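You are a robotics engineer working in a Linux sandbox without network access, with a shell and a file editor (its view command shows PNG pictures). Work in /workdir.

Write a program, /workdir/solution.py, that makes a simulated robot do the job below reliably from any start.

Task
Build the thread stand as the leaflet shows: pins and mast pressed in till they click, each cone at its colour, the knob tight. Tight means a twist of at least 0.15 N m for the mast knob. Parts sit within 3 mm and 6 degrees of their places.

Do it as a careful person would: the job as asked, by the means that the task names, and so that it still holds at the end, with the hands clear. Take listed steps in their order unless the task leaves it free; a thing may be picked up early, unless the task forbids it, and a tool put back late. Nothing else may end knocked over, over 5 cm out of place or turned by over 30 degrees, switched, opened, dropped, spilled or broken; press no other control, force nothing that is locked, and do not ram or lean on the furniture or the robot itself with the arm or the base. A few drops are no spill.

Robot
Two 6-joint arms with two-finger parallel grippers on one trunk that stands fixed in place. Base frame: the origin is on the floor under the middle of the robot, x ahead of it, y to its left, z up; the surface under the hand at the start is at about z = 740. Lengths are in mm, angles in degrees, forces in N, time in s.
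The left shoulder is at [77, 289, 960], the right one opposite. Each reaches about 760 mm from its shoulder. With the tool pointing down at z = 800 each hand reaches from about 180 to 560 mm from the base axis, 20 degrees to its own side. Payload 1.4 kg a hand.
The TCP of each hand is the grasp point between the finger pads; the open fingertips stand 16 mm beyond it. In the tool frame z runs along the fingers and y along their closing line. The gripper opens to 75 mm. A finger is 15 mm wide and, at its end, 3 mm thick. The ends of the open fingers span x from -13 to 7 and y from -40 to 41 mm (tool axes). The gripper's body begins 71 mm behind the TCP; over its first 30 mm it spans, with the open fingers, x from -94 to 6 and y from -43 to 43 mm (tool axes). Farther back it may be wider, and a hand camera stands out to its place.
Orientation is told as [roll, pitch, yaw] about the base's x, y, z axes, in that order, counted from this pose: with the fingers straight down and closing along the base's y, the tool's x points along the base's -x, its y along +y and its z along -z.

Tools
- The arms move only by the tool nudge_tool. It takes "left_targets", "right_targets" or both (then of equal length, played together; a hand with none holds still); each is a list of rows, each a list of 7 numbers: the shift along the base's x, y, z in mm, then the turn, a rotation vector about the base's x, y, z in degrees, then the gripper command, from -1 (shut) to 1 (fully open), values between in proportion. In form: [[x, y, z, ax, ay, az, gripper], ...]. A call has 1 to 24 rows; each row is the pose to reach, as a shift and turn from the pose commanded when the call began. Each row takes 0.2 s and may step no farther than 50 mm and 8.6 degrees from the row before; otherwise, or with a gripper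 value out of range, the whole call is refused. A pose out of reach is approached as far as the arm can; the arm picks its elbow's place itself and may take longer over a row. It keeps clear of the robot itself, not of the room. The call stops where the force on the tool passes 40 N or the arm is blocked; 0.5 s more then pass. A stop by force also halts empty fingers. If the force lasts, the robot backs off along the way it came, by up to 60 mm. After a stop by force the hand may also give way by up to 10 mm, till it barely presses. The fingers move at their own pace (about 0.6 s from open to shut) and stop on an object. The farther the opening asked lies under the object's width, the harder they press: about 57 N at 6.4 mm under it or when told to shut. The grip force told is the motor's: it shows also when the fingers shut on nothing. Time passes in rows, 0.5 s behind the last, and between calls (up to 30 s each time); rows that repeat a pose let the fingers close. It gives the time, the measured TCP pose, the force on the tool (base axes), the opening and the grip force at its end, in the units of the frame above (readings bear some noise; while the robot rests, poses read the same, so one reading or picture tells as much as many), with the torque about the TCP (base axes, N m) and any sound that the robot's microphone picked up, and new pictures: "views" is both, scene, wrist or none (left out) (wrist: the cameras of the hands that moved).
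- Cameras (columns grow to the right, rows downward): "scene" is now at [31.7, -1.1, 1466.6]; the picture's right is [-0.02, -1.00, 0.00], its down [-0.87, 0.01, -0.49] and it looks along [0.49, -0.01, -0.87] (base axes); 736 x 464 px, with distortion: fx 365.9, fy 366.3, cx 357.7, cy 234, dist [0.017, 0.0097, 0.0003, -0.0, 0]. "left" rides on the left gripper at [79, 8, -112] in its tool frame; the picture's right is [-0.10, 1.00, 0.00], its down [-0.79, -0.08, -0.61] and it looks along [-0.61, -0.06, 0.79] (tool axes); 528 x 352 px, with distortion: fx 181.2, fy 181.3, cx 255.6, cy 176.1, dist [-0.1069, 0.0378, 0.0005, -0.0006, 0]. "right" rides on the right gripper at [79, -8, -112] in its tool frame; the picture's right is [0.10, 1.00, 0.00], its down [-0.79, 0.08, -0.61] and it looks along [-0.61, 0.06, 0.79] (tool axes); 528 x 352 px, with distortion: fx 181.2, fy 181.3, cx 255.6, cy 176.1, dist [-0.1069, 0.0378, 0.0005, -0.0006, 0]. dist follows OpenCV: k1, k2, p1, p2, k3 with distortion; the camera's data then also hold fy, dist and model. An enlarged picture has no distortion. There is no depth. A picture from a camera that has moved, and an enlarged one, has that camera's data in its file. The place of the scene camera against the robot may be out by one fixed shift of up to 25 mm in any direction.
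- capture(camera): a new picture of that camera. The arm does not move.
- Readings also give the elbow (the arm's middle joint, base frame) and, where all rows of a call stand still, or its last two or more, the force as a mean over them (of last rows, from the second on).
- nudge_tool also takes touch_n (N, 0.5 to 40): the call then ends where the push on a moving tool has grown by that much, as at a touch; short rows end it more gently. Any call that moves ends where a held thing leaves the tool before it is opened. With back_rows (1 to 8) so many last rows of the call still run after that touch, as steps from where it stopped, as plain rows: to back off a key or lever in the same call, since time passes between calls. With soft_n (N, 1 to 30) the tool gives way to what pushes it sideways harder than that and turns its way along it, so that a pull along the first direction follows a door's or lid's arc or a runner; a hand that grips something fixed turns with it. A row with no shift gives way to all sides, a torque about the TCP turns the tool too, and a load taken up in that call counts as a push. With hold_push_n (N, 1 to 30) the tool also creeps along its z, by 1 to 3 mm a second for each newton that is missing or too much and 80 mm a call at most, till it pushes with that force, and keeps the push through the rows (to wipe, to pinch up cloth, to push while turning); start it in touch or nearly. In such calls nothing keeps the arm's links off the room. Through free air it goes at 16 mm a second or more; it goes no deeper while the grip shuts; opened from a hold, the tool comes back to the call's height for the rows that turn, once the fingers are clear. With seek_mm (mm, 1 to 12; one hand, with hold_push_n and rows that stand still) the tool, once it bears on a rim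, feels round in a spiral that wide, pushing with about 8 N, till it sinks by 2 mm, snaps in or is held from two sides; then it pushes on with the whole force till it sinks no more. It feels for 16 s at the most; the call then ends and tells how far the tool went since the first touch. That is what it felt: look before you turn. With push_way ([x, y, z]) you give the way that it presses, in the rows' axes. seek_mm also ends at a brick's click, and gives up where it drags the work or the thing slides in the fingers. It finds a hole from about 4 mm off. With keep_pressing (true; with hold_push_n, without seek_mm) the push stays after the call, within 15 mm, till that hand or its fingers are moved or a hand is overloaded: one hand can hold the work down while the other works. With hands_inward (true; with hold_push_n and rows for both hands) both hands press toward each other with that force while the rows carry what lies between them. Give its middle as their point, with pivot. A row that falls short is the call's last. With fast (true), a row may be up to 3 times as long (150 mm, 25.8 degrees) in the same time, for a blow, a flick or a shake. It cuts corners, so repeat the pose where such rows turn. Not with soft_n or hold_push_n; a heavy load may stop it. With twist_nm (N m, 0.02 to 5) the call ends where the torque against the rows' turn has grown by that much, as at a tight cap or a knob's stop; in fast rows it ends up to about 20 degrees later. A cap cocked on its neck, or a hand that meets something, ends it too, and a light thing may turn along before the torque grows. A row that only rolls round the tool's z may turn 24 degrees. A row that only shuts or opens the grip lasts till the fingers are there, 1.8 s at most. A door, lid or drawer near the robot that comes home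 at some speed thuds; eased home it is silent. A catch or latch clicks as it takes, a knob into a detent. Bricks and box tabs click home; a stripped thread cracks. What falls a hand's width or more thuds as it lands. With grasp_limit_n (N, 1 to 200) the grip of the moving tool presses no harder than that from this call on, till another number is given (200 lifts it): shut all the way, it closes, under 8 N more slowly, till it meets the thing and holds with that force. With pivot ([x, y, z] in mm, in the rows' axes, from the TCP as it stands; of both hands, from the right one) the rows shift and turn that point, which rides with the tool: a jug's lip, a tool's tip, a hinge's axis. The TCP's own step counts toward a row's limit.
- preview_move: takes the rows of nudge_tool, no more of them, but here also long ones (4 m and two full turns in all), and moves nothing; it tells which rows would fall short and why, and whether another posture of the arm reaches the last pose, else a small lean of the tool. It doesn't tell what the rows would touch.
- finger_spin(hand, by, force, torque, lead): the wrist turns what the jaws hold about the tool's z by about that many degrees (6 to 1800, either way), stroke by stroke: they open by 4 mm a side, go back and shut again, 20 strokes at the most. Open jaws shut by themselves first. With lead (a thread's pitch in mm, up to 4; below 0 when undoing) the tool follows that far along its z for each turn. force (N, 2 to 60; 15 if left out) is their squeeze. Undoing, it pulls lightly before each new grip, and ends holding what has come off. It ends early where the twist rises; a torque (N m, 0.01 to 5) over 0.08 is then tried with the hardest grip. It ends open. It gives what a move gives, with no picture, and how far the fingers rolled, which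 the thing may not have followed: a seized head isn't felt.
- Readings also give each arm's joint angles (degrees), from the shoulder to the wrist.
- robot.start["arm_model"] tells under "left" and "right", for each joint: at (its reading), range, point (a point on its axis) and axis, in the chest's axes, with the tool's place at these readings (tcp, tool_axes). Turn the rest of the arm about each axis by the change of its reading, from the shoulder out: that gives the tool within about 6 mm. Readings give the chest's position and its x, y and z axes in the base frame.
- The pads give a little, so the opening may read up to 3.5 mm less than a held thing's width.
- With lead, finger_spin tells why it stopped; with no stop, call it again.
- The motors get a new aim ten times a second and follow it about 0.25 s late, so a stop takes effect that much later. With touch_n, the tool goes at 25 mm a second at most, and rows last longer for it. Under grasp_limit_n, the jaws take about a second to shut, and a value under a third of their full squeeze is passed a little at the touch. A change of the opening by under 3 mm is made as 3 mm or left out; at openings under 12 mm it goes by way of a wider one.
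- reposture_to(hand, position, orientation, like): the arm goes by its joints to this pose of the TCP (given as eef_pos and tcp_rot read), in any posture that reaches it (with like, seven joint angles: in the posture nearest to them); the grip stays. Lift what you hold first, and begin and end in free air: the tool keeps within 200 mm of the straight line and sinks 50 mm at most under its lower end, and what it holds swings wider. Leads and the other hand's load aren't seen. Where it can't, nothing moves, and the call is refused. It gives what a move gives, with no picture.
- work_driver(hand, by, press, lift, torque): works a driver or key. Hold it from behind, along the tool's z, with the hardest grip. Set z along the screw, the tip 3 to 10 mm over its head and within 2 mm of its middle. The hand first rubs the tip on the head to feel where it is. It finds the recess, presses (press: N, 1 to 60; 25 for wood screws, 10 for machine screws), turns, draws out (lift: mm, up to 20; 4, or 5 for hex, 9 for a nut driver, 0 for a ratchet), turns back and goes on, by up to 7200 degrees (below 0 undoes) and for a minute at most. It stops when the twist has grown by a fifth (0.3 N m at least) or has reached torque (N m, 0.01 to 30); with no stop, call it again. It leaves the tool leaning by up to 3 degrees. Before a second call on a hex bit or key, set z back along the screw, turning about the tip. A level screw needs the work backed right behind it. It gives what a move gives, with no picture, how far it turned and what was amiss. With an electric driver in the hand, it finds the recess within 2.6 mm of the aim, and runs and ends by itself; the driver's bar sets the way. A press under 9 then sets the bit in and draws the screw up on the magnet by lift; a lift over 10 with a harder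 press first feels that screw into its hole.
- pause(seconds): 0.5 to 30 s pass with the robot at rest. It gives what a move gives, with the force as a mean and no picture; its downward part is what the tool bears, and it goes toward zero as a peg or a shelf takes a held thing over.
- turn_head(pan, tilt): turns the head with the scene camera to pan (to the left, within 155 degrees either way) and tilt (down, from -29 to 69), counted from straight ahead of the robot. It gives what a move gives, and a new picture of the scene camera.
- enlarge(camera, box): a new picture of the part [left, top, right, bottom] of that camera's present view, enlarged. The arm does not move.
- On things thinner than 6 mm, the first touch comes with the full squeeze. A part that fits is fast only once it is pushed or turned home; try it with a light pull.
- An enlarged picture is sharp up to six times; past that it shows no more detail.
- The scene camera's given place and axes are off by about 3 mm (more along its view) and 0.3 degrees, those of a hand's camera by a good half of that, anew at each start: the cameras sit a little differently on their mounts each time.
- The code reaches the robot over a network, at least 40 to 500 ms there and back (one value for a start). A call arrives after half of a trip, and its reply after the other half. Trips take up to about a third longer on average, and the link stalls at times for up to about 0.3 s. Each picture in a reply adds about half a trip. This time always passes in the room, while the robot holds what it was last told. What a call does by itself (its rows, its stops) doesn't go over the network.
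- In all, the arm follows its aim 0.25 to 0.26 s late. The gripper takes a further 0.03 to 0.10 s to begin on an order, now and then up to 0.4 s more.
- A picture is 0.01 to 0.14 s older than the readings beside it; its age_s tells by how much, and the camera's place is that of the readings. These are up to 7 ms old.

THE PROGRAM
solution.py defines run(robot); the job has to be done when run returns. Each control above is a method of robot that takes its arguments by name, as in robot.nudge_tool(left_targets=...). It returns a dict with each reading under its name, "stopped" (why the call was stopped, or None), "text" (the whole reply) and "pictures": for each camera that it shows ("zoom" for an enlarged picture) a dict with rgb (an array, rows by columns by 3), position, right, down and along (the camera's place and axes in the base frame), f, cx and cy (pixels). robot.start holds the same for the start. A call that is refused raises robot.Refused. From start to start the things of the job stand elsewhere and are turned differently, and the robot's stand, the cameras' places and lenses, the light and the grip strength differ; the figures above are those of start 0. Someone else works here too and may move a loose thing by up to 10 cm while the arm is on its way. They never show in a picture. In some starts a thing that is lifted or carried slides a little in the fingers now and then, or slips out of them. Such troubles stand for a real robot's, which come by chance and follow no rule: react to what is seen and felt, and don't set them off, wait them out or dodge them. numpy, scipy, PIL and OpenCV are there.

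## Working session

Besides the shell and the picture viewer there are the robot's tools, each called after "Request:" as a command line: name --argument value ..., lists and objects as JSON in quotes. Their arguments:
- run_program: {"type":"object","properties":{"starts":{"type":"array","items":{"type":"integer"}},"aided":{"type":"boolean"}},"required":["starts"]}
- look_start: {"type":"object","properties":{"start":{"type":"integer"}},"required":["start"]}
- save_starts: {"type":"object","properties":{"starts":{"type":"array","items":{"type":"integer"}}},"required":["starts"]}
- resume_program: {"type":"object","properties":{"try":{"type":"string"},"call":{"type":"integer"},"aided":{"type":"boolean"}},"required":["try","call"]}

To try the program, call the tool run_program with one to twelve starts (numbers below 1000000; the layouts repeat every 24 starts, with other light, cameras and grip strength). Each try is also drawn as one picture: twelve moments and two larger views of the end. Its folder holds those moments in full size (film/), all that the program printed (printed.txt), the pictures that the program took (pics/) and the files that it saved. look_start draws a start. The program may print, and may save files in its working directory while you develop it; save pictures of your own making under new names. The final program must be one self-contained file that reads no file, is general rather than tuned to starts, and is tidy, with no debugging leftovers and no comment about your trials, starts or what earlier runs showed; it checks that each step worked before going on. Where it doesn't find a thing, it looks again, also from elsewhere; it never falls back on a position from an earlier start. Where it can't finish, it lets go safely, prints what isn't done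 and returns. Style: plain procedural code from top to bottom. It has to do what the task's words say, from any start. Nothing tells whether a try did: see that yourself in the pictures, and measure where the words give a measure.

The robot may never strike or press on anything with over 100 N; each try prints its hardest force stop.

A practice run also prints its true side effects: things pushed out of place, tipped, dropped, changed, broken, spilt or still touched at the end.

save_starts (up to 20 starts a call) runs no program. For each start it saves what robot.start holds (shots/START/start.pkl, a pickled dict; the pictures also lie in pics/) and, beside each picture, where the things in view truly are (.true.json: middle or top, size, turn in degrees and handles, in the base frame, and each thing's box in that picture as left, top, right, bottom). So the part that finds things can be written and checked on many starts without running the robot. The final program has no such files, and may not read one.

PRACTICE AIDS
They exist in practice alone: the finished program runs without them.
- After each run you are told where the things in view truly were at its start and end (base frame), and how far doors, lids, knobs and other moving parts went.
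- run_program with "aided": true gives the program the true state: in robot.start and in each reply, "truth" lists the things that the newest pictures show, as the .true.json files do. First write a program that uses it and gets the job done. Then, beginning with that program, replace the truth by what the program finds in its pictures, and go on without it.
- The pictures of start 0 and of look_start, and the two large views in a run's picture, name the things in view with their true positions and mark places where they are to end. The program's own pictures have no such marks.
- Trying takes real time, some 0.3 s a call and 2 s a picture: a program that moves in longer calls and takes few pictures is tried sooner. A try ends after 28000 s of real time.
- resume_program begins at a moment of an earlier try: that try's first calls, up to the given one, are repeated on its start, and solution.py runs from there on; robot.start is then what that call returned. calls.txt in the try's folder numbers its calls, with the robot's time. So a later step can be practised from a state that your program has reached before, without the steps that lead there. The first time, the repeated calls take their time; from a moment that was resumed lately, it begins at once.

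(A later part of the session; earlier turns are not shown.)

View /workdir/runs/037_start172/film.png

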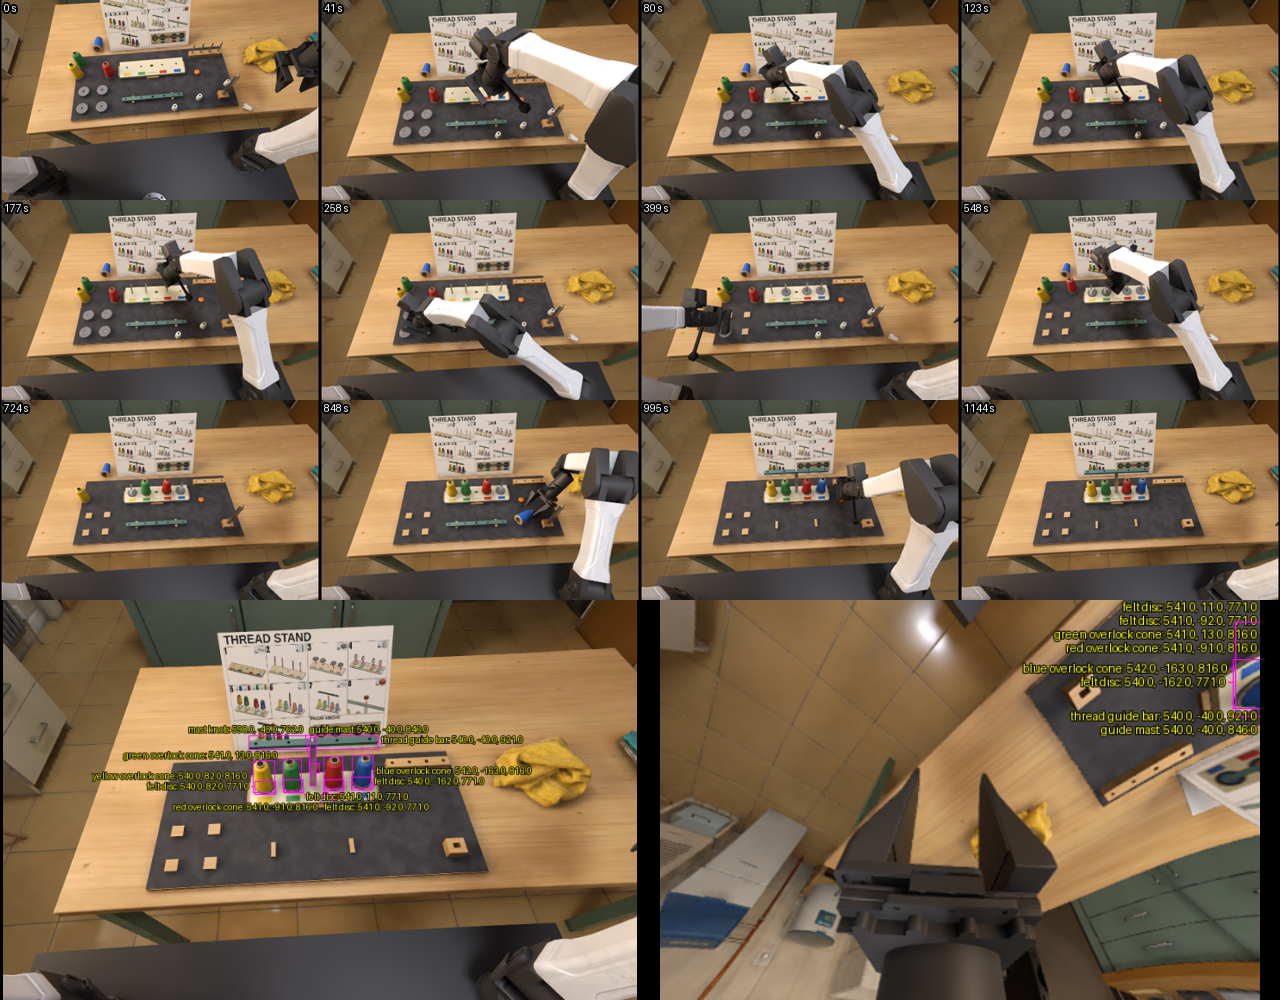

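```bash
cd /workdir/dev && cat src/70_plan.py src/80_handling.py | grep -v '#DEV'
```

```text
# ---------------------------------------------------------------- planning

# Points of the pads (x and z in the tool's axes), from their middle to the corners of their tip.
PADS = ((-2.5, 2), (-2.5, 7), (-2.5, 11), (1.5, 12.7), (-6, 12.7), (2.6, 13.6))

# Where a thing may be taken: how far along its y, how high, from which side, and what that costs.
HOLDS = {
    'pin': ((0, 60, 0, 0), (0, 48, 0, .5), (0, 70, 0, .5)),
    'disc': ((0, 2.4, 0, 0), (0, 3.6, 0, 1), (0, 4.8, 0, 3)),
    'holder': ((0, 14, 0, 0), (0, 21, 0, 1)),
    'cone': ((0, 50, 0, 0), (0, 38, 0, 1), (0, 64, 0, .5), (0, 22, 0, 3)),
    'mast': tuple((0, z, yaw, cost) for z, cost in ((110, 0), (80, .5), (138, .5)) for yaw in (0, 90)),
    'bar': tuple((y, 4, 90, abs(y) / 40) for y in (-120, -90, -60, -30, 0)),
    'knob': ((0, 11.5, 0, 0),),
}
PAD_COSTS = {
    'pin': (0, .7, 2, 5, 5, 7), 'disc': (0, 0, 0, 1.5, 1.5), 'holder': (0, 0, .7, 3, 3), 'cone': (0, .7, 2, 5, 5),
    'mast': (0, .7, 2, 5, 5, 7), 'bar': (0, 0, 1, 4, 4), 'knob': (0, 0, .5, 2, 2),
}
LOW_THINGS = ('mat', 'cleats', 'base', 'pedestal', 'trestle', 'disc')
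SPARE = 7.
CORNERWISE = 24.
HOP = 6.


@functools.cache
def grasps(kind):
    """All ways to hold a thing: the tool's poses in the thing's axes, the widths and the costs.

    The hand's camera should see the knob from the side, and the middle of the bar past the hand.
    A holder that lies may also be taken by its ends, and a bar that lies on its edge by its faces.
    """
    poses, widths, costs = [], [], []
    form, low, high, a, b = next(piece for piece in SHAPES[kind] if piece[2] > HOLDS[kind][0][1])
    tilts = np.arange(-60, 61, 5.) if kind in ('disc', 'bar') else np.arange(-150, 160, 7.5)
    skews = (0, -CORNERWISE, CORNERWISE, -90, 90) if kind == 'bar' else (0,)
    for (y, z, yaw, cost), tilt, skew in itertools.product(HOLDS[kind], tilts, skews):
        for (x, depth), extra in zip(PADS, PAD_COSTS[kind]):
            axes = turn([0, skew, 0]) @ leaning(yaw, tilt)
            poses.append(([0, y, z] - axes @ [x, 0, depth], axes))
            half = np.interp(z - 8, (low, high), (a, b)) if form == 'round' else a if yaw else b
            widths.append(high if abs(skew) == 90 else 2 * half)
            costs.append(cost + extra + 8 * bool(skew) + 12 * (tilt < 0 and (kind == 'knob' or y < -80)))
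    for side, (x, depth) in itertools.product((-90, 90), PADS[:3]) if kind == 'holder' else ():
        axes = turn([side, 0, 0])
        poses.append((height_of(kind) / 2 * UP - axes @ [x, 0, depth], axes))
        widths.append(height_of(kind))
        costs.append(2 + depth / 10)
    return stacked(poses), np.array(widths), np.array(costs)


def twins(kind, pose):
    """The poses that look like a pose."""
    turns = np.array([about_z(yaw) for yaw in range(0, 360, 15 if is_round(kind) else 180)])
    return compose(pose, (np.zeros((len(turns), 3)), turns))


def way_out(thing, pose):
    """How far a thing has to be lifted from a pose till it is free."""
    holes = np.array([on_base(0, y)[0] for y in PIN_HOLES])
    if thing['kind'] in STEEL and pose[1][2, 2] > .9:
        top = DECK if ground(pose[0]) == DECK else MAT + height_of('rack' if thing['kind'] == 'pin' else 'block')
        return top - pose[0][2]
    if np.linalg.norm((holes - pose[0])[:, :2], axis=1).min() < SHAPES[thing['kind']][0][3] + 3:
        return PIN_TOP - pose[0][2]
    return max(0., on_base(0, 0, height_of('mast') - SOCKET)[0][2] - pose[0][2]) if pose[0][2] > PIN_TOP else 0.


def grasp_costs(hand, thing, pose, last=False, choices=None):
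    """What each grasp costs with the thing at a pose, and the tool's pose for it.

    At their last place, discs and holders may slide down the last bit of their pin by themselves,
    while pins and the mast need the hand's camera to look down at their foot, past the cones.
    """
    poses, widths = choices or grasps(thing['kind'])[:2]
    drop = last * {'disc': 8., 'holder': 4.}.get(thing['kind'], 0.)
    places, axes = twins(thing['kind'], pose)
    tools = compose((places[:, None], axes[:, None]), poses)
    costs = np.full(tools[0].shape[:2], np.inf)
    margin = reach_margin(hand, tools)
    able = (margin > 0) & (tools[1][..., 2, 2] < -.2) & (np.abs(tools[1][..., 2, 1]) < .55)
    able &= compose(tools, ((-2, 0, 15), EYE3))[0][..., 2] + drop > ground(pose[0], 20) - 12 * (ground(pose[0]) < DECK)
    chosen = tools[0][able], tools[1][able]
    if able.any():
        margin = np.minimum(margin[able], reach_margin(hand, raised(chosen, way_out(thing, pose) + 15)))
        points, radii = arm_points(hand, chosen, np.broadcast_to(widths + 2 * SPARE, able.shape)[able])
        points[..., 2] += drop
        others = standing_things([thing])
        wary = radii + np.minimum(np.linalg.norm(points[0] - points[0, 0], axis=1) / 15, 6) * (radii > 0)
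        floor = np.minimum((points[..., 2] - wary).min(1) - TABLE, 10)
        floor = np.minimum(floor, gaps(points, wary, [t for t in others if t['kind'] in LOW_THINGS], 10.))
        able[able] = keep = (floor > -.3) & (margin > 0)
        points, floor, margin = points[keep], floor[keep], margin[keep]
    if able.any():
        tall, chosen = [t for t in others if t['kind'] not in LOW_THINGS], (tools[0][able], tools[1][able])
        gap = gaps(points, radii, tall, 25.)
        overhead = [t for t in tall if t['pose'][0][2] > pose[0][2] + 100]
        for rise in range(15, 140, 15):  # The hand comes from above, past a guide bar that is on the mast.
            gap = np.minimum(gap, gaps(points + rise * UP, radii + 8, overhead, 25.))
        own = gaps(points, radii, [dict(thing, pose=raised(pose, drop))], 4.)
        angles, steep = joints_for(hand, chosen)[0], np.degrees(np.arccos(-chosen[1][:, 2, 2]))
        cost = 5 * np.exp(-margin / 10) + 3 * np.exp(-floor / 1.5) + 12 * np.exp(-gap / 4) + 2 * np.exp(-gap / 12)
        cost += ((angles[:, 4] - 90) / 50) ** 2 + (angles[:, 5] / 100) ** 2 + ((steep - 25) / 35) ** 2
        cost += (np.maximum(angles[:, 0], 0) / 62) ** 4
        if last and thing['kind'] in STEEL:
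            eyes, looks = compose(chosen, S[hand]['mount'])
            sights = np.linspace(pose[0] + 25 * UP, eyes + 25 * UP, 30, axis=1)
            cost += 6 * np.exp(-np.maximum(gaps(sights, np.zeros(30), tall, 25.), 0) / 6) * (thing['kind'] == 'mast')
            _, down, along = compose(inverse((eyes, looks)), pose)[0].T
            cost += (np.maximum(looks[:, 2, 2], 0) / .13) ** 2 + (np.maximum(-down / along - .8, 0) / .05) ** 2
        costs[able] = np.where((gap > 0) & (own > 2), cost, np.inf)
    best, each = costs.argmin(0), np.arange(len(widths))
    return costs[best, each], (tools[0][best, each], tools[1][best, each])


def free_places(thing, lying):
    """Places where a thing can be put down, to be taken anew or by the other hand."""
    kind, others = thing['kind'], standing_things([thing])
    if kind == 'bar':
        return [thing['first']] * (thing['first'] is not None)
    if kind in STEEL and not lying:
        holes = [on_base(0, y, 4 - SOCKET) for y in PIN_HOLES * (kind == 'pin')]
        return [hole for hole in holes if not any(length(hole[0] - t['pose'][0]) < 15 for t in others)]
    spots = np.array([on_base(x, y, MAT - DECK)[0] for x in range(-220, 1, 12) for y in range(-216, 217, 12)])
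    far = np.max([np.linalg.norm((spots - shoulder(hand))[:, :2], axis=1) for hand in HANDS], 0)
    places = []
    rests = [rest for rest in RESTS[kind] if rest not in (STANDING, HEADSTAND)]
    for yaw, rest in itertools.product(range(0, 360, 30), rests) if lying else [(0, STANDING)]:
        axes = S['base'][1] @ about_z(yaw) @ turn(rest)
        hulls = hull_of(dict(kind=kind, pose=resting_pose(kind, axes, np.zeros(3)))) + spots[:, None]
        room = gaps(hulls, np.zeros(hulls.shape[1]), [t for t in others if t['kind'] != 'mat'], 45.)
        worth = np.where((room > 12) & on_mat(hulls, 25 if lying else 8).all(1), room - far / 10, -np.inf)
        for _ in range(2 if lying else 4):
            if np.isfinite(worth.max()):
                best = spots[worth.argmax()]
                places.append(resting_pose(kind, axes, best))
                worth[np.linalg.norm(spots - best, axis=1) < 90] = -np.inf
    return places


def toppling(bar):
    """A pose over the trestles from which a bar that lies on its edge falls flat when it is let go."""
    ahead, left, _ = S['base'][1].T
    axes = about_z(wrapped(heading(left) - heading(bar['pose'][1][:, 1]), 180)) @ bar['pose'][1]
    return resting_pose('bar', turn(-32 * left) @ axes, bar['first'][0] + 8 * ahead)


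def plan(thing, goal, limit=np.inf):
    """The first move of the cheapest way to bring a thing to its goal, if that costs less than the limit.

    Grasps like those that have failed with the thing cost more, so that the next try differs.
    """
    kind = thing['kind']
    (spots, turns), widths, extras = grasps(kind)
    extras = np.array([extras, extras], float)
    for side, k in thing['failures']:
        apart = np.linalg.norm(spots - spots[k], axis=1) / 20 + np.linalg.norm(turns - turns[k], axis=(1, 2)) / .4
        extras[side] += 4 * np.exp(-apart)
    last = kind != 'bar' or abs(thing['pose'][1][2, 2]) > .5
    places = [thing['pose'], goal if last else toppling(thing)]
    tables = [[grasp_costs(hand, thing, thing['pose']) for hand in HANDS],
              [grasp_costs(hand, thing, places[1], last) for hand in HANDS]]
    best = None
    for stage in range(2 + (kind not in ('disc', 'bar'))):
        least = sum(min(costs.min() for costs, _ in table) for table in tables[:2])
        if least + (HOP, 2 * HOP + 3, 2 * HOP + 6)[stage] >= limit:
            break
        for place in free_places(thing, stage == 2) if stage else ():
            places.append(place)
            tables.append([grasp_costs(hand, thing, place) for hand in HANDS])
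        costs = np.array([[costs for costs, _ in table] for table in tables]) + extras / 2
        moves = costs[:, None] + costs + HOP
        rest = np.where(np.arange(len(places)) == 1, 0, np.inf)
        for _ in range(3):
            rest = np.minimum(rest, (moves.min((2, 3)) + rest).min(1))
        totals = moves[0] + rest[:, None, None]
        to, side, k = np.unravel_index(totals.argmin(), totals.shape)
        if totals.min() < limit:
            limit = totals.min()
            start, end = ((tables[at][side][1][0][k], tables[at][side][1][1][k]) for at in (0, to))
            best = dict(cost=limit, thing=thing, hand=HANDS[side], choice=(side, k), width=widths[k], take=start,
                        give=end, origin=thing['pose'], place=places[to], last=last and to == 1)
    return best


# ---------------------------------------------------------------- taking and putting

SQUEEZE = {'pin': 200, 'mast': 200, 'bar': 30, 'disc': 8, 'holder': 15, 'cone': 15, 'knob': 20}
AIM = {'pin': .9, 'disc': .9, 'mast': .7, 'bar': .8, 'knob': .6}
STIFFNESS = np.array([300., 430., 260., 20., 20., 20.])  # of the joints, in N m a radian

# The ways through the air: at which height, and how far they are drawn toward the shoulder.
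WAYS = ((885, 0), (930, 0), (930, 60), (970, 0), (970, 70), (1020, 0), (1020, 90), (1070, 40), (1070, 140), (1120, 80))

# Where a part is offered to its hole or pin, try after try: so far away from the shoulder, and to the left.
OFFERS = ((0, 0), (0, 0), (1.5, 0), (-1.5, 0), (0, 1.3), (0, -1.3), (2.8, 0), (-2.8, 0))


def within_reach(hand, pose, pull=0., margin=0.):
    """The pose drawn toward the shoulder by pull; to be in reach by a margin it goes in or out, or tilts outward."""
    inward = unit((shoulder(hand) - pose[0]) * [1, 1, 0])
    pulls, tilts = (grid.ravel() for grid in np.meshgrid(np.arange(-160, 200, 2.), np.arange(21)))
    turns = np.array([turn(2 * k * np.cross(UP, inward)) for k in range(21)])
    poses = pose[0] + (pull + pulls[:, None]) * inward, turns[tilts] @ pose[1]
    best = np.argmin(np.abs(pulls) + 4 * tilts - 100 * np.minimum(reach_margin(hand, poses), margin))
    return poses[0][best], poses[1][best]


def is_near(a, b, shift, angle):
    step = difference(a, b)
    return length(step[:3]) < shift and length(step[3:]) < angle


def route(hand, corners):
    """Poses from corner to corner, along straight lines of the joints."""
    path = corners[:1]
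    for start, end in zip(corners, corners[1:]):
        a, b, step = joints_for(hand, start)[0], joints_for(hand, end)[0], difference(end, start)
        count = 1 + int(max(length(step[:3]) / 32, length(step[3:]) / 6, np.abs(b - a).max() / 9))
        path += [true_of(hand, forward(hand, a + (b - a) * (k + 1) / count)) for k in range(count)]
    return path


def clear_way(hand, goal, margin):
    """The lowest way to a pose that keeps the arm and its load clear of things, with its corners well in reach."""
    start, best = tool(hand), (-np.inf, None)
    for level, pull in ((0, 0),) * is_near(start, goal, 20, 12) + WAYS:
        corners = [within_reach(hand, raised(end, level - end[0][2]), pull, margin)
                   for end in (start, goal) if level > end[0][2]]
        path = route(hand, [start, *corners, goal])
        poses = stacked(path)
        points, radii = bulk(hand, poses)
        gap = np.minimum(gaps(points, radii, standing_things(), 30.), (points[..., 2] - radii).min(1) - TABLE)
        needed = [gap[k] - 2 + .2 * np.linalg.norm(poses[0] - poses[0][k], axis=1) for k in (0, -1)]
        slack = min([(gap - np.minimum(np.minimum(*needed), 25)).min()] + [reach_margin(hand, at) for at in corners])
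        if slack > best[0] + 1:
            best = (slack, path[1:])
        if slack >= 0:
            break
    return best[1]


def travel(hand, goal):
    """Goes to a pose in free air; where the arm falls short on the way, it goes on from there."""
    anchor(hand)
    for margin in (10, 20, 35):
        stopped = move(hand, *clear_way(hand, goal, margin), rest=2)
        if stopped:
            raise Trouble(f'the {hand} hand was stopped on its way: {stopped}')
        anchor(hand)
        if is_near(tool(hand), goal, 25, 12):
            return
    raise Trouble(f'the {hand} hand does not get to its place')


def park(hand):
    """Takes a hand to its side, out of the head camera's sight and of the other hand's way."""
    pose = np.array([215., -515. * side_of(hand), 1005.]), leaning(-50 * side_of(hand), 0)
    if length(tool(hand)[0] - pose[0]) > 40:
        travel(hand, pose)


def calibrate(hand):
    """Looks at the base in three postures, to learn the errors of an arm's readings."""
    fingers = []
    for x, y, z, yaw, tilt in ((-170, -50, 200, 0, 15), (-130, 10, 140, -25, 30), (-120, -110, 130, 25, 35)):
        place = on_base(x, y * side_of(hand), z)[0]
        travel(hand, within_reach(hand, (place, leaning(heading(place - shoulder(hand)) + yaw * side_of(hand), tilt))))
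        find_mount(hand, fingers)
        view = locate(hand)
        if hand not in S['grey'] and view['located']:
            balance(view)
< truncated lines 275-310 >
...= unit(point - view['pose'][0])
    return .01 * EYE3 + spread ** 2 * np.outer(ray, ray)


def ways_to_slip(thing, place, axes):
    """How a thing may have moved in the fingers: groups of poses, each with shifts to try, the likelier first.

    From the hand a slide of a pin or the mast looks like a swivel; but they slide up or swivel far only when bumped.
    """
    pose, pads, still = thing['pose'], place + 7 * axes[:, 2], np.zeros((1, 3))

    def swivelled(count, pace):
        return [compose((pads, turn(k * pace * axes[:, 1])), shifted(pose, -pads)) for k in range(-count, count + 1)]

    if thing['kind'] not in STEEL:
        slides = np.array([(x, 0, z) for x in range(-14, 15, 2) for z in range(-14, 15, 2)]) @ axes.T
        return [(swivelled(8, min(7.5, 160 / size_of(thing['kind']))), slides)]
    pace = 80 / length(pose[0] - pads)
    slides = np.arange(-33, 20 if thing['bumped'] else 4, 1.5)
    groups = [[shifted(pose, slide * pose[1][:, 2]) for slide in slides], swivelled(32, pace)]
    return [(starts, still) for starts in (swivelled(2, pace), *groups[::-1 if thing['bumped'] else 1])]


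def measure_held(hand, loaded=False):
    """Finds how a thing lies in the fingers, where it may have slid and swivelled; returns whether it was seen.

    The hand's camera cannot well tell how far away it is, so the head's camera looks too.
    """
    thing = S[hand]['holds']
    located = locate(hand, loaded)['located']
    frame = tool(hand)
    thing['pose'] = pose = held_pose(hand)
    hull = np.vstack([hull_of(thing), point_of(thing, -25 * (thing['kind'] in STEEL))])
    hull = hull[np.linalg.norm(hull - pose[0], axis=1) < 95]
    views = [close_up(hand, hull, 16)]
    plays = [depth_play(views[0], pose[0], 2.)]
    if located and not loaded:
        views.append(head_view(hull, 30))
        plays.append(.4 * EYE3)
    fits = []
    for starts, slides in ways_to_slip(thing, *frame):
        share = refit(thing, views, plays, starts, slides, (2, 1, 2, .7, 3, .7), frame)
        fits.append((share - .2 * bool(fits and not thing['bumped']), thing['pose']))
        thing['pose'] = pose
        if share > .75:
            break
    share, thing['pose'] = max([(FAIR - .01, pose)] + fits, key=lambda fit: fit[0])
    thing['in_hand'] = compose(inverse(frame), thing['pose'])
    return share >= FAIR


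def gauge(hand):
    """The true pose of a held thing that may bear on something, which bends the arm more than its readings tell."""
    arm, thing = S[hand], S[hand]['holds']
    unloaded = arm['errors'], arm['doubt'], thing['in_hand']
    if thing['kind'] in STEEL:
        locate(hand, True)
    else:
        measure_held(hand, True)
    pose = held_pose(hand)
    arm['errors'], arm['doubt'], thing['in_hand'] = unloaded
    return pose


def fingertips(pose, width=0.):
    """The height of the fingers' lowest point at a pose."""
    return (np.vstack(finger_points(width)) @ pose[1][2]).min() + pose[0][2]


def height_over(thing, pose):
    """How far the tool has to rise from a grasp till its fingers are well above the thing."""
    return max(hull_of(thing)[:, 2].max() - fingertips(pose) + 10, 28.)


def leanings(thing):
    """Poses of a fallen thing that look alike to the head camera: it may lean or lie on something."""
    middle, size = middle_of(thing), size_of(thing['kind'])
    ray = unit(S['overview']['pose'][0] - middle)
    across = unit(np.cross(ray, thing['pose'][1][:, 1 if thing['kind'] == 'bar' else 2]))
    pace = min(250 / size, 10)
    turns = [turn(pace * (pitch * across + .8 * yaw * UP)) for pitch in range(-int(20 / pace), int(20 / pace) + 1)
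             for yaw in (-1, 0, 1)]
    return [compose((middle + rise * ray, turned), shifted(thing['pose'], -middle))
            for rise in np.arange(0, min(size / 2, 36), 7.) for turned in turns]


def has_fallen(thing):
    return abs(thing['pose'][1][2, 2]) < .98 or (thing['kind'] == 'bar' and thing['handled'])


def sight(hand, thing):
    """Makes a thing's pose exact in a close-up of a hand's camera."""
    depth = 3. if locate(hand)['located'] else 1.
    view, middle = close_up(hand, hull_of(thing), 18), middle_of(thing)
    starts, lean = (leanings(thing), 4.) if has_fallen(thing) else ([thing['pose']], 1.5)
    slides = np.array(list(itertools.product(np.arange(-9, 9.1, 1.5), repeat=2))) @ view['pose'][1][:, :2].T
    share = refit(thing, [view], [depth_play(view, middle, depth)], starts, slides, (2.5, 2.5, 1.5, lean, lean, 3))
    if share < FAIR:
        thing['missed_at'] = middle
        raise Trouble(f'the {thing["kind"]} is not where it was')


def take(step):
    """Takes a thing as planned and lifts it free."""
    hand, thing = step['hand'], step['thing']
    kind, planned = thing['kind'], compose(inverse(step['take']), thing['pose'])
    rise = height_over(thing, step['take'])
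    S[hand].update(grip=grip_for(step['width'] + 2 * SPARE), lost=False)
    travel(hand, within_reach(hand, raised(step['take'], rise + 20 * has_fallen(thing))))
    sight(hand, thing)
    grasp = compose(thing['pose'], inverse(planned))
    settle(hand, within_reach(hand, raised(grasp, rise - 5)), 2.)
    left, touched = lower(hand, grasp)
    if left > 5 or is_hindered():
        raise Trouble(f'the hand met something on its way down to the {kind}')
    settle(hand, raised(grasp, left + 1.5) if touched else grasp, 1.2)
    set_opening(hand, 0, grasp_limit_n=SQUEEZE[kind])
    slip = difference(compose(inverse(tool(hand)), thing['pose']), planned) * [1, 0, 1, 0, 1, 0]
    if not thing['handled']:
        thing['first'] = thing['pose']
        S['vacant'] *= cv2.erode(uncovered(S['overview'], [thing]), np.ones((5, 5)))
    thing.update(in_hand=displaced(planned, slip), width=step['width'], home=False, handled=True, bumped=False)
    if kind == 'mast' and abs(opening(hand) + 1 - thing['width']) > 2:  # It lay on another side than it seemed to.
        thing.update(in_hand=compose(thing['in_hand'], (np.zeros(3), about_z(90))), width=24 - thing['width'])
    step['origin'], S[hand]['holds'] = thing['pose'], thing
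    check_hold(hand)
    stopped = move(hand, raised(tool(hand), way_out(thing, thing['pose']) + 4), shift=8., rest=0)
    if stopped or lift(hand, 22):
        raise Trouble(f'the {kind} did not come up with the fingers')


def release(hand):
    """Opens the fingers and takes them up."""
    thing = S[hand]['holds']
    set_opening(hand, min(opening(hand), thing['width'] + 5) + 2 * SPARE - 1, grasp_limit_n=200)
    S[hand]['holds'] = None
    lift(hand, height_over(thing, tool(hand)) + (0 if thing['kind'] in STEEL else way_out(thing, thing['pose']) / 2))


def press(hand, seat):
    """Pushes a held pin or mast down from its seat's pose, harder and harder, till it clicks.

    The soft joints give way to the push, so each is commanded further by as much as it will give.
    """
    angles = joints_for(hand, seat)[0]
    give = np.degrees(np.degrees(-joint_slopes(hand, angles, S[hand]['holds']['in_hand'][0])[2]) / 1000 / STIFFNESS)
    for force in range(2, 60, 6):
        stopped = 'snap' in S['heard'] or drive(hand, [angles + force * give], rest=2)['stopped']
        if stopped or tool(hand)[0][2] < seat[0][2] - 11:
            break
    drive(hand, [angles + 3 * give], rest=2)
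    return 'snap' in S['heard']


def is_caught(hand):
    """Tries with a light pull whether the held thing is fast; a longer pull would lift the whole stand."""
    before = tool(hand)
    move(hand, raised(before, 10), shift=3., rest=3)
    caught = tool(hand)[0][2] - before[0][2] < 6 and S['reading'][hand + '_force'][2] < -4.5
    if caught:
        move(hand, before, shift=3.)
    return caught


def dip(hand, mouth):
    """Lines the held thing up over its hole or pin and dips it in; returns whether it went in.

    The shoulder dips it in alone, as the other joints would stick and jerk.
    """
    thing = S[hand]['holds']
    kind, foot = thing['kind'], thing['in_hand'][0]
    way = joint_slopes(hand, read_angles(hand), foot)[:, 1]
    along = way / way[2]
    settle(hand, shifted(mouth, 3.5 * along), AIM.get(kind, 1.3), foot, along)
    command, depth = joints(hand, S[hand]['command'])[0], 4.5 - miss_of(hand, mouth, foot)[2]
    ahead = command[1] - read_angles(hand)[1]
    steps = np.linspace(.4, 1, 3) * (JOINT_PLAY[1] - ahead - depth / way[2])
    drive(hand, [command + [0, step, 0, 0, 0, 0] for step in steps])
    if kind != 'knob':
        move(hand, shifted(tool(hand), miss_of(hand, raised(mouth, -8), foot)), shift=2.)
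    check_hold(hand)
    place, axes = gauge(hand)
    miss = compose(mouth, thing['in_hand'])[0] - place
    if kind == 'knob':
        return (miss[2] > 1 and length(miss[:2]) < 2.7 and axes[2, 2] > .985) or is_caught(hand)
    level = axes[2, 2] > (.9 if kind == 'disc' and length(miss[:2]) < 4 else .985)
    if kind in STEEL and level and miss[2] < -1.5 and S['reading'][hand + '_force'][2] > 8:
        # Its foot already stands beside the hole, so it lies farther along the camera's line of sight.
        ray = foot - S[hand]['mount'][0]
        thing['in_hand'] = shifted(thing['in_hand'], ray * miss[2] / (tool(hand)[1] @ ray)[2])
    return (miss[2] > 4 and level) or 'snap' in S['heard']


def set_down(hand, goal, entry, last):
    """Lowers the held thing, over its pin or into its hole if it has one; returns whether it got there."""
    thing = S[hand]['holds']
    kind, foot, seat = thing['kind'], thing['in_hand'][0], compose(goal, thing['in_hand'])[0][2]
    S['heard'] = ''
    if not entry or kind == 'cone':
        settle(hand, raised(goal, entry + 5), 1.5, foot)
    elif not dip(hand, raised(goal, entry)):
        return False
    if kind in STEEL and entry:
        if entry > SOCKET + 1:
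            lower(hand, raised(goal, 2), foot, 6.)
        return not last or press(hand, goal)
    if kind == 'knob' and last:
        return True
    if kind == 'bar' and last:
        lower(hand, raised(goal, -1), foot, 6.)
        above = gauge(hand)[0][2] - seat
        return above < 2.3
    if kind == 'cone' and last:
        if lower(hand, raised(goal, 6), foot)[0] > 5:
            return False
        locate(hand)
        settle(hand, raised(goal, 3), .6, foot)
        return True
    threaded = entry and kind in ('disc', 'holder')
    left, _ = lower(hand, raised(goal, max(0., seat + 1.5 - fingertips(goal, opening(hand))) if threaded else 0.), foot)
    return left < (entry - 15 if threaded else 8)


def aim(step):
    """The tool's pose that has the held thing at its place, however it lies in the fingers by now."""
    hand, thing, (place, axes) = step['hand'], step['thing'], step['place']
    now = step['give'][1] @ thing['in_hand'][1]
    if is_round(thing['kind']):
        axes = swing(now[:, 2], axes[:, 2]) @ now
    else:
        axes = max(twins(thing['kind'], (place, axes))[1], key=lambda twin: (twin * now).sum())
    pose = compose((place, axes), inverse(thing['in_hand']))
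    if not is_near(pose, step['give'], 8, 10):
        hold = stacked([inverse(thing['in_hand'])]), np.array([thing['width']])
        costs, tools = grasp_costs(hand, thing, step['place'], step['last'], hold)
        if not np.isfinite(costs[0]):
            raise Trouble(f'the {thing["kind"]} lies badly in the fingers')
        pose = step['give'] = tools[0][0], tools[1][0]
    return pose


def hover(step, height):
    """Brings the held thing over its place and measures it there; returns whether it was seen."""
    hand = step['hand']
    for _ in range(3):
        goal = aim(step)
        travel(hand, within_reach(hand, raised(goal, height)))
        check_hold(hand)
        seen = measure_held(hand)
        if is_near(aim(step), goal, 12, 12):
            return seen
    raise Trouble(f'the {step["thing"]["kind"]} does not stay put in the fingers')


def put(step):
    """Brings the held thing to its place and lets it go."""
    hand, thing = step['hand'], step['thing']
    entry, unseen = way_out(thing, step['place']), 0
    for ahead, aside in OFFERS if entry else OFFERS[:2]:
        unseen += not hover(step, entry + 20)
        if unseen > 1 - (thing['bumped'] and thing['kind'] in STEEL):
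            break
        goal = shifted(aim(step), about_z(heading(step['place'][0] - shoulder(hand))) @ [ahead, aside, 0])
        if move(hand, raised(goal, entry + 7), shift=8., rest=2):
            raise Trouble(f'the {thing["kind"]} met something or slipped')
        locate(hand)
        if set_down(hand, goal, entry, step['last']):
            check_hold(hand)
            felt = step['last'] and thing['kind'] in (*STEEL, 'disc', 'holder')
            thing.update(pose=step['place'], last_seen=step['place'][0], home=felt or 'snap' in S['heard'],
                         placings=thing['placings'] + step['last'])
            release(hand)
            return
        check_hold(hand)
        thing['bumped'] = True
        lift(hand, goal[0][2] + entry + 20 - tool(hand)[0][2], 8.)
    raise Trouble(f'the {thing["kind"]} does not go into its place')


def let_go(hand):
    """Opens the fingers where they are and takes them up."""
    width = opening(hand) if S[hand]['holds'] is None else S[hand]['holds']['width']
    S[hand]['holds'] = None
    set_opening(hand, max(width, opening(hand)) + 2 * SPARE, grasp_limit_n=200)
    lift(hand, 60)


def lay_down(hand):
    """Lowers the held thing to a free spot of the mat, just as it lies in the fingers."""
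    thing = S[hand]['holds']
    spots = [place for place, _ in free_places(dict(thing, kind='disc'), False)]
    spot = min(spots, key=lambda place: abs(length((place - shoulder(hand))[:2]) - 350), default=tool(hand)[0])
    axes = leaning(heading(spot - shoulder(hand)), 20)
    hull = hull_of(dict(thing, pose=held_pose(hand, (np.zeros(3), axes))))
    low = min(hull[:, 2].min(), fingertips((np.zeros(3), axes)))
    goal = np.r_[(spot - hull.mean(0))[:2], ground(spot) + 1 - low], axes
    travel(hand, within_reach(hand, raised(goal, 40)))
    lower(hand, within_reach(hand, goal))
    thing['pose'] = held_pose(hand)


def recover(step):
    """After something went wrong, puts down what the hand still holds and leaves the hand in free air."""
    hand, thing = step['hand'], step['thing']
    thing.update(failures=thing['failures'] + [step['choice']], last_seen=tool(hand)[0])
    places = [step['origin']]
    if holds_something(hand) and thing['kind'] != 'bar':
        places += [place for lying in range(1 + (thing['kind'] != 'disc')) for place in free_places(thing, lying)]
    tries = 0
    for place in places:
        way = dict(step, give=step['take'], place=place, last=False)
        with contextlib.suppress(Trouble, S['robot'].Refused):
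            if holds_something(hand) and tries < 3:
                aim(way)
                tries += 1
                put(way)
                return
    with contextlib.suppress(Trouble, S['robot'].Refused):
        if holds_something(hand):
            lay_down(hand)
    let_go(hand)
```

```bash
cd /workdir/dev && cat src/10_head.py src/85_survey.py | grep -v '#DEV'
```

```text
"""Builds the thread stand of the leaflet with two soft arms.

Everything is measured in pictures.  The head camera finds the base and the parts; the hand cameras
find the base again and so tell where the hands truly are, which the motors' readings do not.
Lengths are in mm, angles in degrees.
"""
import contextlib
import functools
import itertools

import cv2
import numpy as np
from scipy.linalg import block_diag
from scipy.ndimage import gaussian_filter1d

UP = np.array([0., 0., 1.])
EYE3 = np.eye(3)
DOWN = np.diag([-1., 1., -1.])
HANDS = ('left', 'right')

# Heights of the table, the mat on it and the top of the stand's base.
TABLE, MAT, DECK = 740., 751., 769.
PIN_HOLES = (122., 52., -52., -122.)

# The state of a run: the robot, its last reading, both arms and all that has been found.
S = {}


class Trouble(Exception):
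    """A step did not work out."""


# ---------------------------------------------------------------- geometry

def turn(vector):
    return cv2.Rodrigues(np.radians(np.asarray(vector, float)))[0]


def turn_of(matrix):
    return np.degrees(cv2.Rodrigues(np.asarray(matrix, float))[0].ravel())


def length(vector):
    return float(np.linalg.norm(vector))


def unit(vector):
    return vector / max(length(vector), 1e-9)


def heading(vector):
    return float(np.degrees(np.arctan2(vector[1], vector[0])))


def wrapped(angle, period=360.):
    return (angle + period / 2) % period - period / 2


def about_z(angle):
    return turn([0, 0, angle])


def leaning(yaw, tilt):
    """The tool pointing down, its tip swung outward by tilt toward the direction yaw."""
    return about_z(yaw) @ turn([0, -tilt, 0]) @ DOWN


def swing(start, end):
    """The shortest turn that brings one direction onto another."""
    axis = np.cross(start, end)
    return turn(unit(axis) * np.degrees(np.arctan2(length(axis), start @ end)))


def compose(a, b):
    """A pose is a place and three axes; both may be stacks of many."""
    return a[0] + (a[1] @ np.asarray(b[0], float)[..., None])[..., 0], a[1] @ b[1]


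def inverse(a):
    back = np.swapaxes(a[1], -1, -2)
    return -(back @ a[0][..., None])[..., 0], back


def stacked(poses):
    return np.array([pose[0] for pose in poses]), np.array([pose[1] for pose in poses])


def raised(pose, height):
    return pose[0] + height * UP, pose[1]


def shifted(pose, shift):
    return pose[0] + shift, pose[1]


def between(a, b, share):
    return a[0] + share * (b[0] - a[0]), turn(share * turn_of(b[1] @ a[1].T)) @ a[1]


def difference(a, b):
    """The shift and the turn that lead from pose b to pose a."""
    return np.r_[a[0] - b[0], turn_of(a[1] @ b[1].T)]


def displaced(pose, step):
    return pose[0] + step[:3], turn(step[3:]) @ pose[1]


def jacobian(function, x, step=1e-3):
    value = function(x)
    return value, np.stack([(function(x + step * e) - value) / step for e in np.eye(len(x))], -1)



# ---------------------------------------------------------------- keeping track of the parts

def fit_on_mast(view):
    """Fits the guide bar on the mast, where it has some play; returns the share of its outline that lies on edges."""
    bar, (place, axes) = part('bar'), bar_seat()
    bar['pose'] = place, axes
    starts = [(place, about_z(yaw) @ axes) for yaw in range(-12, 13, 2)]
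    return refit(bar, [view], (), starts, np.zeros((1, 3)), (1, 1, .2, .3, .3, 1.5))


def find(view, thing, first=False):
    """Searches a view for a thing; returns how sure the find is.

    Steel parts are likeliest to stand in a socket.  One that stands free looks much like one that lies
    pointing just at the camera, which is rarer.
    """
    kind, rests = thing['kind'], RESTS[thing['kind']]
    if kind == 'bar' and not thing['handled']:
        rests = rests[:1]
    finds = [search(view, thing, rests[:1], True) if kind in STEEL else search(view, thing, rests)]
    if kind == 'bar' and thing['placings']:
        share = fit_on_mast(view)
        finds.append((share * (share > SURE), thing['pose']))
    if kind in STEEL and finds[0][0] < SURE and not first:
        finds.append(search(view, thing, rests[1:]))
        if thing['handled']:
            score, pose = search(view, thing, rests[:1])
            finds.append((score + .2 * (score > SURE), pose))
    score, thing['pose'] = max(finds, key=lambda entry: entry[0])
    return score


def inspect(thing):
    """Checks a thing's pose in a close-up of the head camera, and makes it exact.

    A part that was felt to go home counts as there unless it shows elsewhere,
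    and for one that was just put down its outline will do.
    """
    view = close_up('scene', hull_of(thing), 40)
    steady = thing['kind'] in STEEL and is_upright(thing)
    score, share = score_fit(view, thing, np.ones(6) if steady else resting_spread(thing, 2.), 3.5)
    if thing['home']:
        score = max(score, share + .15, .6)
    elif thing['placings'] and is_upright(thing):
        score = max(score, share)
    if score < SURE or tint_of(thing) == 'mirror' or (thing['handled'] and share < .55):
        pose, again = thing['pose'], find(view, thing)
        if again < score + .1 * (score < SURE or thing['home']):
            thing['pose'] = pose
        else:
            score, thing['home'] = again, thing['home'] and length(thing['pose'][0] - pose[0]) < 6
    thing.update(exact=True, score=score, seen=None)
    if score < .5:
        thing['pose'] = None


def take_overview():
    """A picture of the whole work place, with a map of what it tells for or against a part having come to each pixel.

    A part changes the picture wherever it comes to rest, except perhaps where one was taken from at first.
    """
    for hand in HANDS:
        park(hand)
    view = close_up('scene', [on_base(x, y, -20)[0] for x in (-300, 230) for y in (-480, 480)], 0)
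    balance(view)
    now = cv2.GaussianBlur(view['image'], (0, 0), 1)
    first = S.setdefault('backdrop', now)
    changed = np.linalg.norm(now - first, axis=2) > .015 + .05 * np.linalg.norm(now + first, axis=2)
    view['news'] = np.where(changed, .15, -.35 * S['vacant']).astype(np.float32)
    S['overview'] = view
    return view


def survey(kind):
    """Brings the poses of all loose things up to date, and those of one kind of part exactly."""
    view = take_overview()
    loose = [thing for thing in S['fixed'] + S['parts'] if thing['kind'] in RESTS and not thing['done']]
    for thing in loose:
        if thing['kind'] == kind and thing['pose'] is not None and not thing['exact']:
            inspect(thing)
        if thing['pose'] is not None and thing['seen'] and (evidence(view, thing) or 0) < .7 * thing['seen'] - .05:
            thing['pose'] = None
    for thing in loose:
        if thing['pose'] is None:
            score = find(enlarged('scene') if thing['kind'] == 'leaflet' else view, thing, thing['kind'] != kind)
            thing.update(score=score, exact=False)
            if thing['kind'] == kind and thing['pose'] is not None:
                inspect(thing)
    for thing in loose:
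        thing['seen'] = thing['pose'] and evidence(view, thing)
        if thing['last_seen'] is None and thing['pose'] is not None:
            thing['last_seen'] = middle_of(thing)


def lookout(hand, spot):
    """A pose clear of things from which a hand's camera sees a spot well beside the fingers."""
    eye, axes = S[hand]['mount']
    ray = unit(axes @ [0, -.5, 1])
    poses = []
    for tilt, height in itertools.product(range(-15, 41, 5), (990, 1030, 1070, 1110)):
        turned = leaning(heading(spot - shoulder(hand)), tilt)
        way = turned @ ray
        poses.append((spot + way * (height - spot[2]) / way[2] - turned @ eye, turned))
    reachable = stacked([within_reach(hand, pose, margin=10.) for pose in poses])
    room = gaps(*bulk(hand, reachable), standing_things(), 25.)
    moved = np.linalg.norm(reachable[0] - stacked(poses)[0], axis=1)
    best = np.argmax(4 * room - moved - 30 * (reachable[1] @ ray)[:, 2])
    return reachable[0][best], reachable[1][best]


def hunt(thing):
    """Looks for a thing with the hand cameras, first where something like it was seen or where it left the hand.

    The bar is too long to show whole to a hand's camera, so the head's has to confirm it.
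    The hands keep clear of the mast's top, in case that it hangs there.
    """
    spots = [on_base(x, y, MAT - DECK)[0] for y in (-130, -390, 130, 390) for x in (110, -50, -200)]
    if thing['last_seen'] is not None:
        spots.sort(key=lambda spot: length(spot - thing['last_seen']))
    if thing['pose'] is not None:
        spots.insert(0, middle_of(thing))
    best = (.56, None)
    S['fixed'].append(dict(kind='crown', pose=bar_seat() if thing['kind'] == 'bar' else None))
    for spot in spots:
        hand = min(HANDS, key=lambda side: length(spot - shoulder(side)))
        park(other(hand))
        travel(hand, lookout(hand, spot))
        locate(hand)
        if find(close_up(hand, spot, 110), thing) > .52:
            view = close_up(hand, hull_of(thing), 40)
            best = max(best, (find(view, thing), thing['pose']), key=lambda entry: entry[0])
        if best[0] > .8:
            break
    park(hand)
    S['fixed'].pop()
    thing.update(pose=best[1], score=1., exact=thing['kind'] != 'bar', seen=None)
```

```bash
cd /workdir/runs && for s in 172 176 178; do echo == $s; tail -75 037_start$s/calls.txt | awk '{printf "%s:%s:%s ", $1,$2,$4}'; echo; ls 037_start$s/pics | grep png | tail -50 | tr '\n' ' '; echo; done; cat /workdir/dev/mont.py; cat 037_start172/pics/844_zoom.json
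```

```text
== 172
714:1019.6:enlarge 715:1019.8:enlarge 716:1021.7:nudge_tool 717:1021.7:enlarge 718:1023.1:nudge_tool 719:1024.5:nudge_tool 720:1024.6:enlarge 721:1024.9:enlarge 722:1027.2:nudge_tool 723:1028.4:nudge_tool 724:1029.6:nudge_tool 725:1029.7:enlarge 726:1029.8:enlarge 727:1029.9:enlarge 728:1031.9:nudge_tool 729:1032.0:enlarge 730:1033.3:nudge_tool 731:1034.5:nudge_tool 732:1035.6:nudge_tool 733:1036.8:nudge_tool 734:1038.2:nudge_tool 735:1038.3:enlarge 736:1038.6:enlarge 737:1040.1:nudge_tool 738:1041.2:nudge_tool 739:1046.7:nudge_tool 740:1047.7:nudge_tool 741:1047.7:enlarge 742:1047.9:enlarge 743:1048.1:enlarge 744:1053.8:nudge_tool 745:1055.7:nudge_tool 746:1055.8:enlarge 747:1061.2:nudge_tool 748:1061.3:enlarge 749:1062.4:nudge_tool 750:1063.6:nudge_tool 751:1063.7:enlarge 752:1065.1:nudge_tool 753:1066.7:nudge_tool 754:1067.9:nudge_tool 755:1070.0:nudge_tool 756:1074.2:nudge_tool 757:1075.4:nudge_tool 758:1080.0:nudge_tool 759:1080.1:enlarge 760:1081.4:nudge_tool 761:1083.0:nudge_tool 762:1084.2:nudge_tool 763:1086.8:nudge_tool 764:1088.0:nudge_tool 765:1089.4:nudge_tool 766:1089.6:enlarge 767:1090.9:nudge_tool 768:1092.5:nudge_tool 769:1095.1:nudge_tool 770:1096.5:nudge_tool 771:1097.8:nudge_tool 772:1103.3:nudge_tool 773:1104.0:nudge_tool 774:1104.1:enlarge 775:1104.4:enlarge 776:1105.3:enlarge 777:1111.0:nudge_tool 778:1111.1:enlarge 779:1111.3:enlarge 780:1115.3:enlarge 781:1124.6:nudge_tool 782:1124.7:enlarge 783:1130.2:nudge_tool 784:1130.3:enlarge 785:1130.5:enlarge 786:1134.6:enlarge 787:1144.0:nudge_tool 788:1144.1:enlarge 
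718_zoom.png 719_zoom.png 721_zoom.png 730_zoom.png 731_zoom.png 733_zoom.png 734_zoom.png 739_zoom.png 740_zoom.png 741_zoom.png 742_zoom.png 745_zoom.png 746_zoom.png 755_zoom.png 756_zoom.png 757_zoom.png 759_zoom.png 762_zoom.png 763_zoom.png 767_zoom.png 768_zoom.png 769_zoom.png 771_zoom.png 774_zoom.png 775_zoom.png 779_zoom.png 780_zoom.png 781_zoom.png 783_zoom.png 789_zoom.png 790_zoom.png 796_zoom.png 797_zoom.png 798_zoom.png 801_zoom.png 803_zoom.png 806_zoom.png 814_zoom.png 821_zoom.png 830_zoom.png 831_zoom.png 832_zoom.png 834_zoom.png 835_zoom.png 836_zoom.png 838_zoom.png 840_zoom.png 841_zoom.png 842_zoom.png 844_zoom.png 
== 176
703:1095.9:enlarge 704:1096.3:enlarge 705:1102.2:nudge_tool 706:1104.0:nudge_tool 707:1104.2:enlarge 708:1109.9:nudge_tool 709:1111.0:nudge_tool 710:1111.2:enlarge 711:1112.5:nudge_tool 712:1113.8:nudge_tool 713:1114.0:enlarge 714:1115.4:nudge_tool 715:1117.2:nudge_tool 716:1119.1:nudge_tool 717:1124.0:nudge_tool 718:1125.3:nudge_tool 719:1130.8:nudge_tool 720:1131.0:enlarge 721:1132.5:nudge_tool 722:1134.3:nudge_tool 723:1135.6:nudge_tool 724:1137.0:nudge_tool 725:1139.7:nudge_tool 726:1141.2:nudge_tool 727:1142.8:nudge_tool 728:1143.0:enlarge 729:1144.4:nudge_tool 730:1145.7:nudge_tool 731:1147.1:nudge_tool 732:1148.5:nudge_tool 733:1150.0:nudge_tool 734:1151.6:nudge_tool 735:1153.0:nudge_tool 736:1155.7:nudge_tool 737:1157.6:nudge_tool 738:1159.2:nudge_tool 739:1164.7:nudge_tool 740:1165.8:nudge_tool 741:1166.0:enlarge 742:1166.5:enlarge 743:1170.7:enlarge 744:1180.5:nudge_tool 745:1180.7:enlarge 746:1181.1:enlarge 747:1184.7:nudge_tool 748:1184.9:enlarge 749:1185.2:enlarge 750:1189.9:nudge_tool 751:1195.7:nudge_tool 752:1195.9:enlarge 753:1196.2:enlarge 754:1202.4:nudge_tool 755:1206.8:nudge_tool 756:1207.1:enlarge 757:1207.5:enlarge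 758:1210.9:enlarge 759:1218.6:nudge_tool 760:1218.8:enlarge 761:1224.4:nudge_tool 762:1224.6:enlarge 763:1224.9:enlarge 764:1228.0:nudge_tool 765:1228.3:enlarge 766:1228.6:enlarge 767:1233.4:nudge_tool 768:1239.0:nudge_tool 769:1239.2:enlarge 770:1239.6:enlarge 771:1245.7:nudge_tool 772:1250.2:nudge_tool 773:1250.4:enlarge 774:1250.7:enlarge 775:1251.8:enlarge 776:1259.6:nudge_tool 777:1259.8:enlarge 
710_zoom.png 711_zoom.png 713_zoom.png 720_zoom.png 721_zoom.png 723_zoom.png 724_zoom.png 728_zoom.png 729_zoom.png 730_zoom.png 731_zoom.png 733_zoom.png 734_zoom.png 742_zoom.png 743_zoom.png 744_zoom.png 746_zoom.png 752_zoom.png 753_zoom.png 757_zoom.png 758_zoom.png 759_zoom.png 763_zoom.png 766_zoom.png 769_zoom.png 776_zoom.png 784_zoom.png 798_zoom.png 799_zoom.png 800_zoom.png 802_zoom.png 803_zoom.png 805_zoom.png 806_zoom.png 809_zoom.png 810_zoom.png 813_zoom.png 814_zoom.png 815_zoom.png 817_zoom.png 819_zoom.png 820_zoom.png 823_zoom.png 824_zoom.png 827_zoom.png 828_zoom.png 831_zoom.png 832_zoom.png 833_zoom.png 835_zoom.png 
== 178
704:1135.2:enlarge 705:1135.6:enlarge 706:1138.9:nudge_tool 707:1143.0:nudge_tool 708:1143.2:enlarge 709:1143.7:enlarge 710:1148.7:nudge_tool 711:1151.7:nudge_tool 712:1151.9:enlarge 713:1152.3:enlarge 714:1155.8:nudge_tool 715:1159.1:nudge_tool 716:1159.3:enlarge 717:1159.7:enlarge 718:1163.5:nudge_tool 719:1166.0:nudge_tool 720:1166.2:enlarge 721:1166.5:enlarge 722:1169.6:nudge_tool 723:1169.8:enlarge 724:1176.2:nudge_tool 725:1177.1:nudge_tool 726:1177.3:enlarge 727:1177.7:enlarge 728:1183.8:nudge_tool 729:1184.7:nudge_tool 730:1188.4:nudge_tool 731:1188.6:enlarge 732:1189.0:enlarge 733:1193.1:nudge_tool 734:1199.0:nudge_tool 735:1200.3:nudge_tool 736:1200.5:enlarge 737:1200.9:enlarge 738:1207.1:nudge_tool 739:1208.4:nudge_tool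 740:1213.1:nudge_tool 741:1213.3:enlarge 742:1213.6:enlarge 743:1218.6:nudge_tool 744:1224.4:nudge_tool 745:1225.9:nudge_tool 746:1226.1:enlarge 747:1226.5:enlarge 748:1232.6:nudge_tool 749:1234.4:nudge_tool 750:1238.0:nudge_tool 751:1238.3:enlarge 752:1238.6:enlarge 753:1242.8:nudge_tool 754:1246.9:nudge_tool 755:1247.1:enlarge 756:1247.5:enlarge 757:1252.0:nudge_tool 758:1255.3:nudge_tool 759:1255.5:enlarge 760:1255.8:enlarge 761:1259.6:nudge_tool 762:1263.5:nudge_tool 763:1263.7:enlarge 764:1264.2:enlarge 765:1268.6:nudge_tool 766:1271.8:nudge_tool 767:1272.0:enlarge 768:1272.4:enlarge 769:1276.2:nudge_tool 770:1279.4:nudge_tool 771:1279.7:enlarge 772:1280.0:enlarge 773:1283.8:nudge_tool 774:1286.5:nudge_tool 775:1286.7:enlarge 776:1287.0:enlarge 777:1289.9:nudge_tool 778:1290.2:enlarge 
725_zoom.png 726_zoom.png 730_zoom.png 731_zoom.png 735_zoom.png 736_zoom.png 740_zoom.png 741_zoom.png 746_zoom.png 747_zoom.png 751_zoom.png 752_zoom.png 755_zoom.png 756_zoom.png 759_zoom.png 760_zoom.png 763_zoom.png 764_zoom.png 767_zoom.png 768_zoom.png 771_zoom.png 772_zoom.png 776_zoom.png 777_zoom.png 779_zoom.png 782_zoom.png 783_zoom.png 787_zoom.png 788_zoom.png 792_zoom.png 793_zoom.png 797_zoom.png 798_zoom.png 802_zoom.png 803_zoom.png 808_zoom.png 809_zoom.png 812_zoom.png 813_zoom.png 816_zoom.png 817_zoom.png 820_zoom.png 821_zoom.png 824_zoom.png 825_zoom.png 828_zoom.png 829_zoom.png 832_zoom.png 833_zoom.png 835_zoom.png 
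import sys,cv2,numpy as np
def mont(files,cols,out,scale=1.0,labels=None):
    ims=[]
    for i,f in enumerate(files):
        im=cv2.imread(f) if isinstance(f,str) else f.copy()
        if scale!=1: im=cv2.resize(im,None,fx=scale,fy=scale,interpolation=cv2.INTER_AREA if scale<1 else cv2.INTER_CUBIC)
        if labels: cv2.putText(im,str(labels[i]),(5,18),0,0.6,(0,255,255),2)
        ims.append(im)
    h=max(i.shape[0] for i in ims);w=max(i.shape[1] for i in ims)
    rows=(len(ims)+cols-1)//cols
    M=np.zeros((rows*h,cols*w,3),np.uint8)
    for i,im in enumerate(ims):
        M[i//cols*h:i//cols*h+im.shape[0],i%cols*w:i%cols*w+im.shape[1]]=im
    cv2.imwrite(out,M)
if __name__=='__main__':
    mont(sys.argv[4:],int(sys.argv[2]),sys.argv[1],float(sys.argv[3]),[f.split('/')[-1][:-4] for f in sys.argv[4:]])
{"position": [37.3, -4.5, 1472.0], "right": [-0.054, -0.9985, 0.0], "down": [-0.8382, 0.0454, -0.5434], "along": [0.5426, -0.0294, -0.8395], "f": 530.6, "cx": 358.6, "cy": 203.6, "age_s": 0.032}
```

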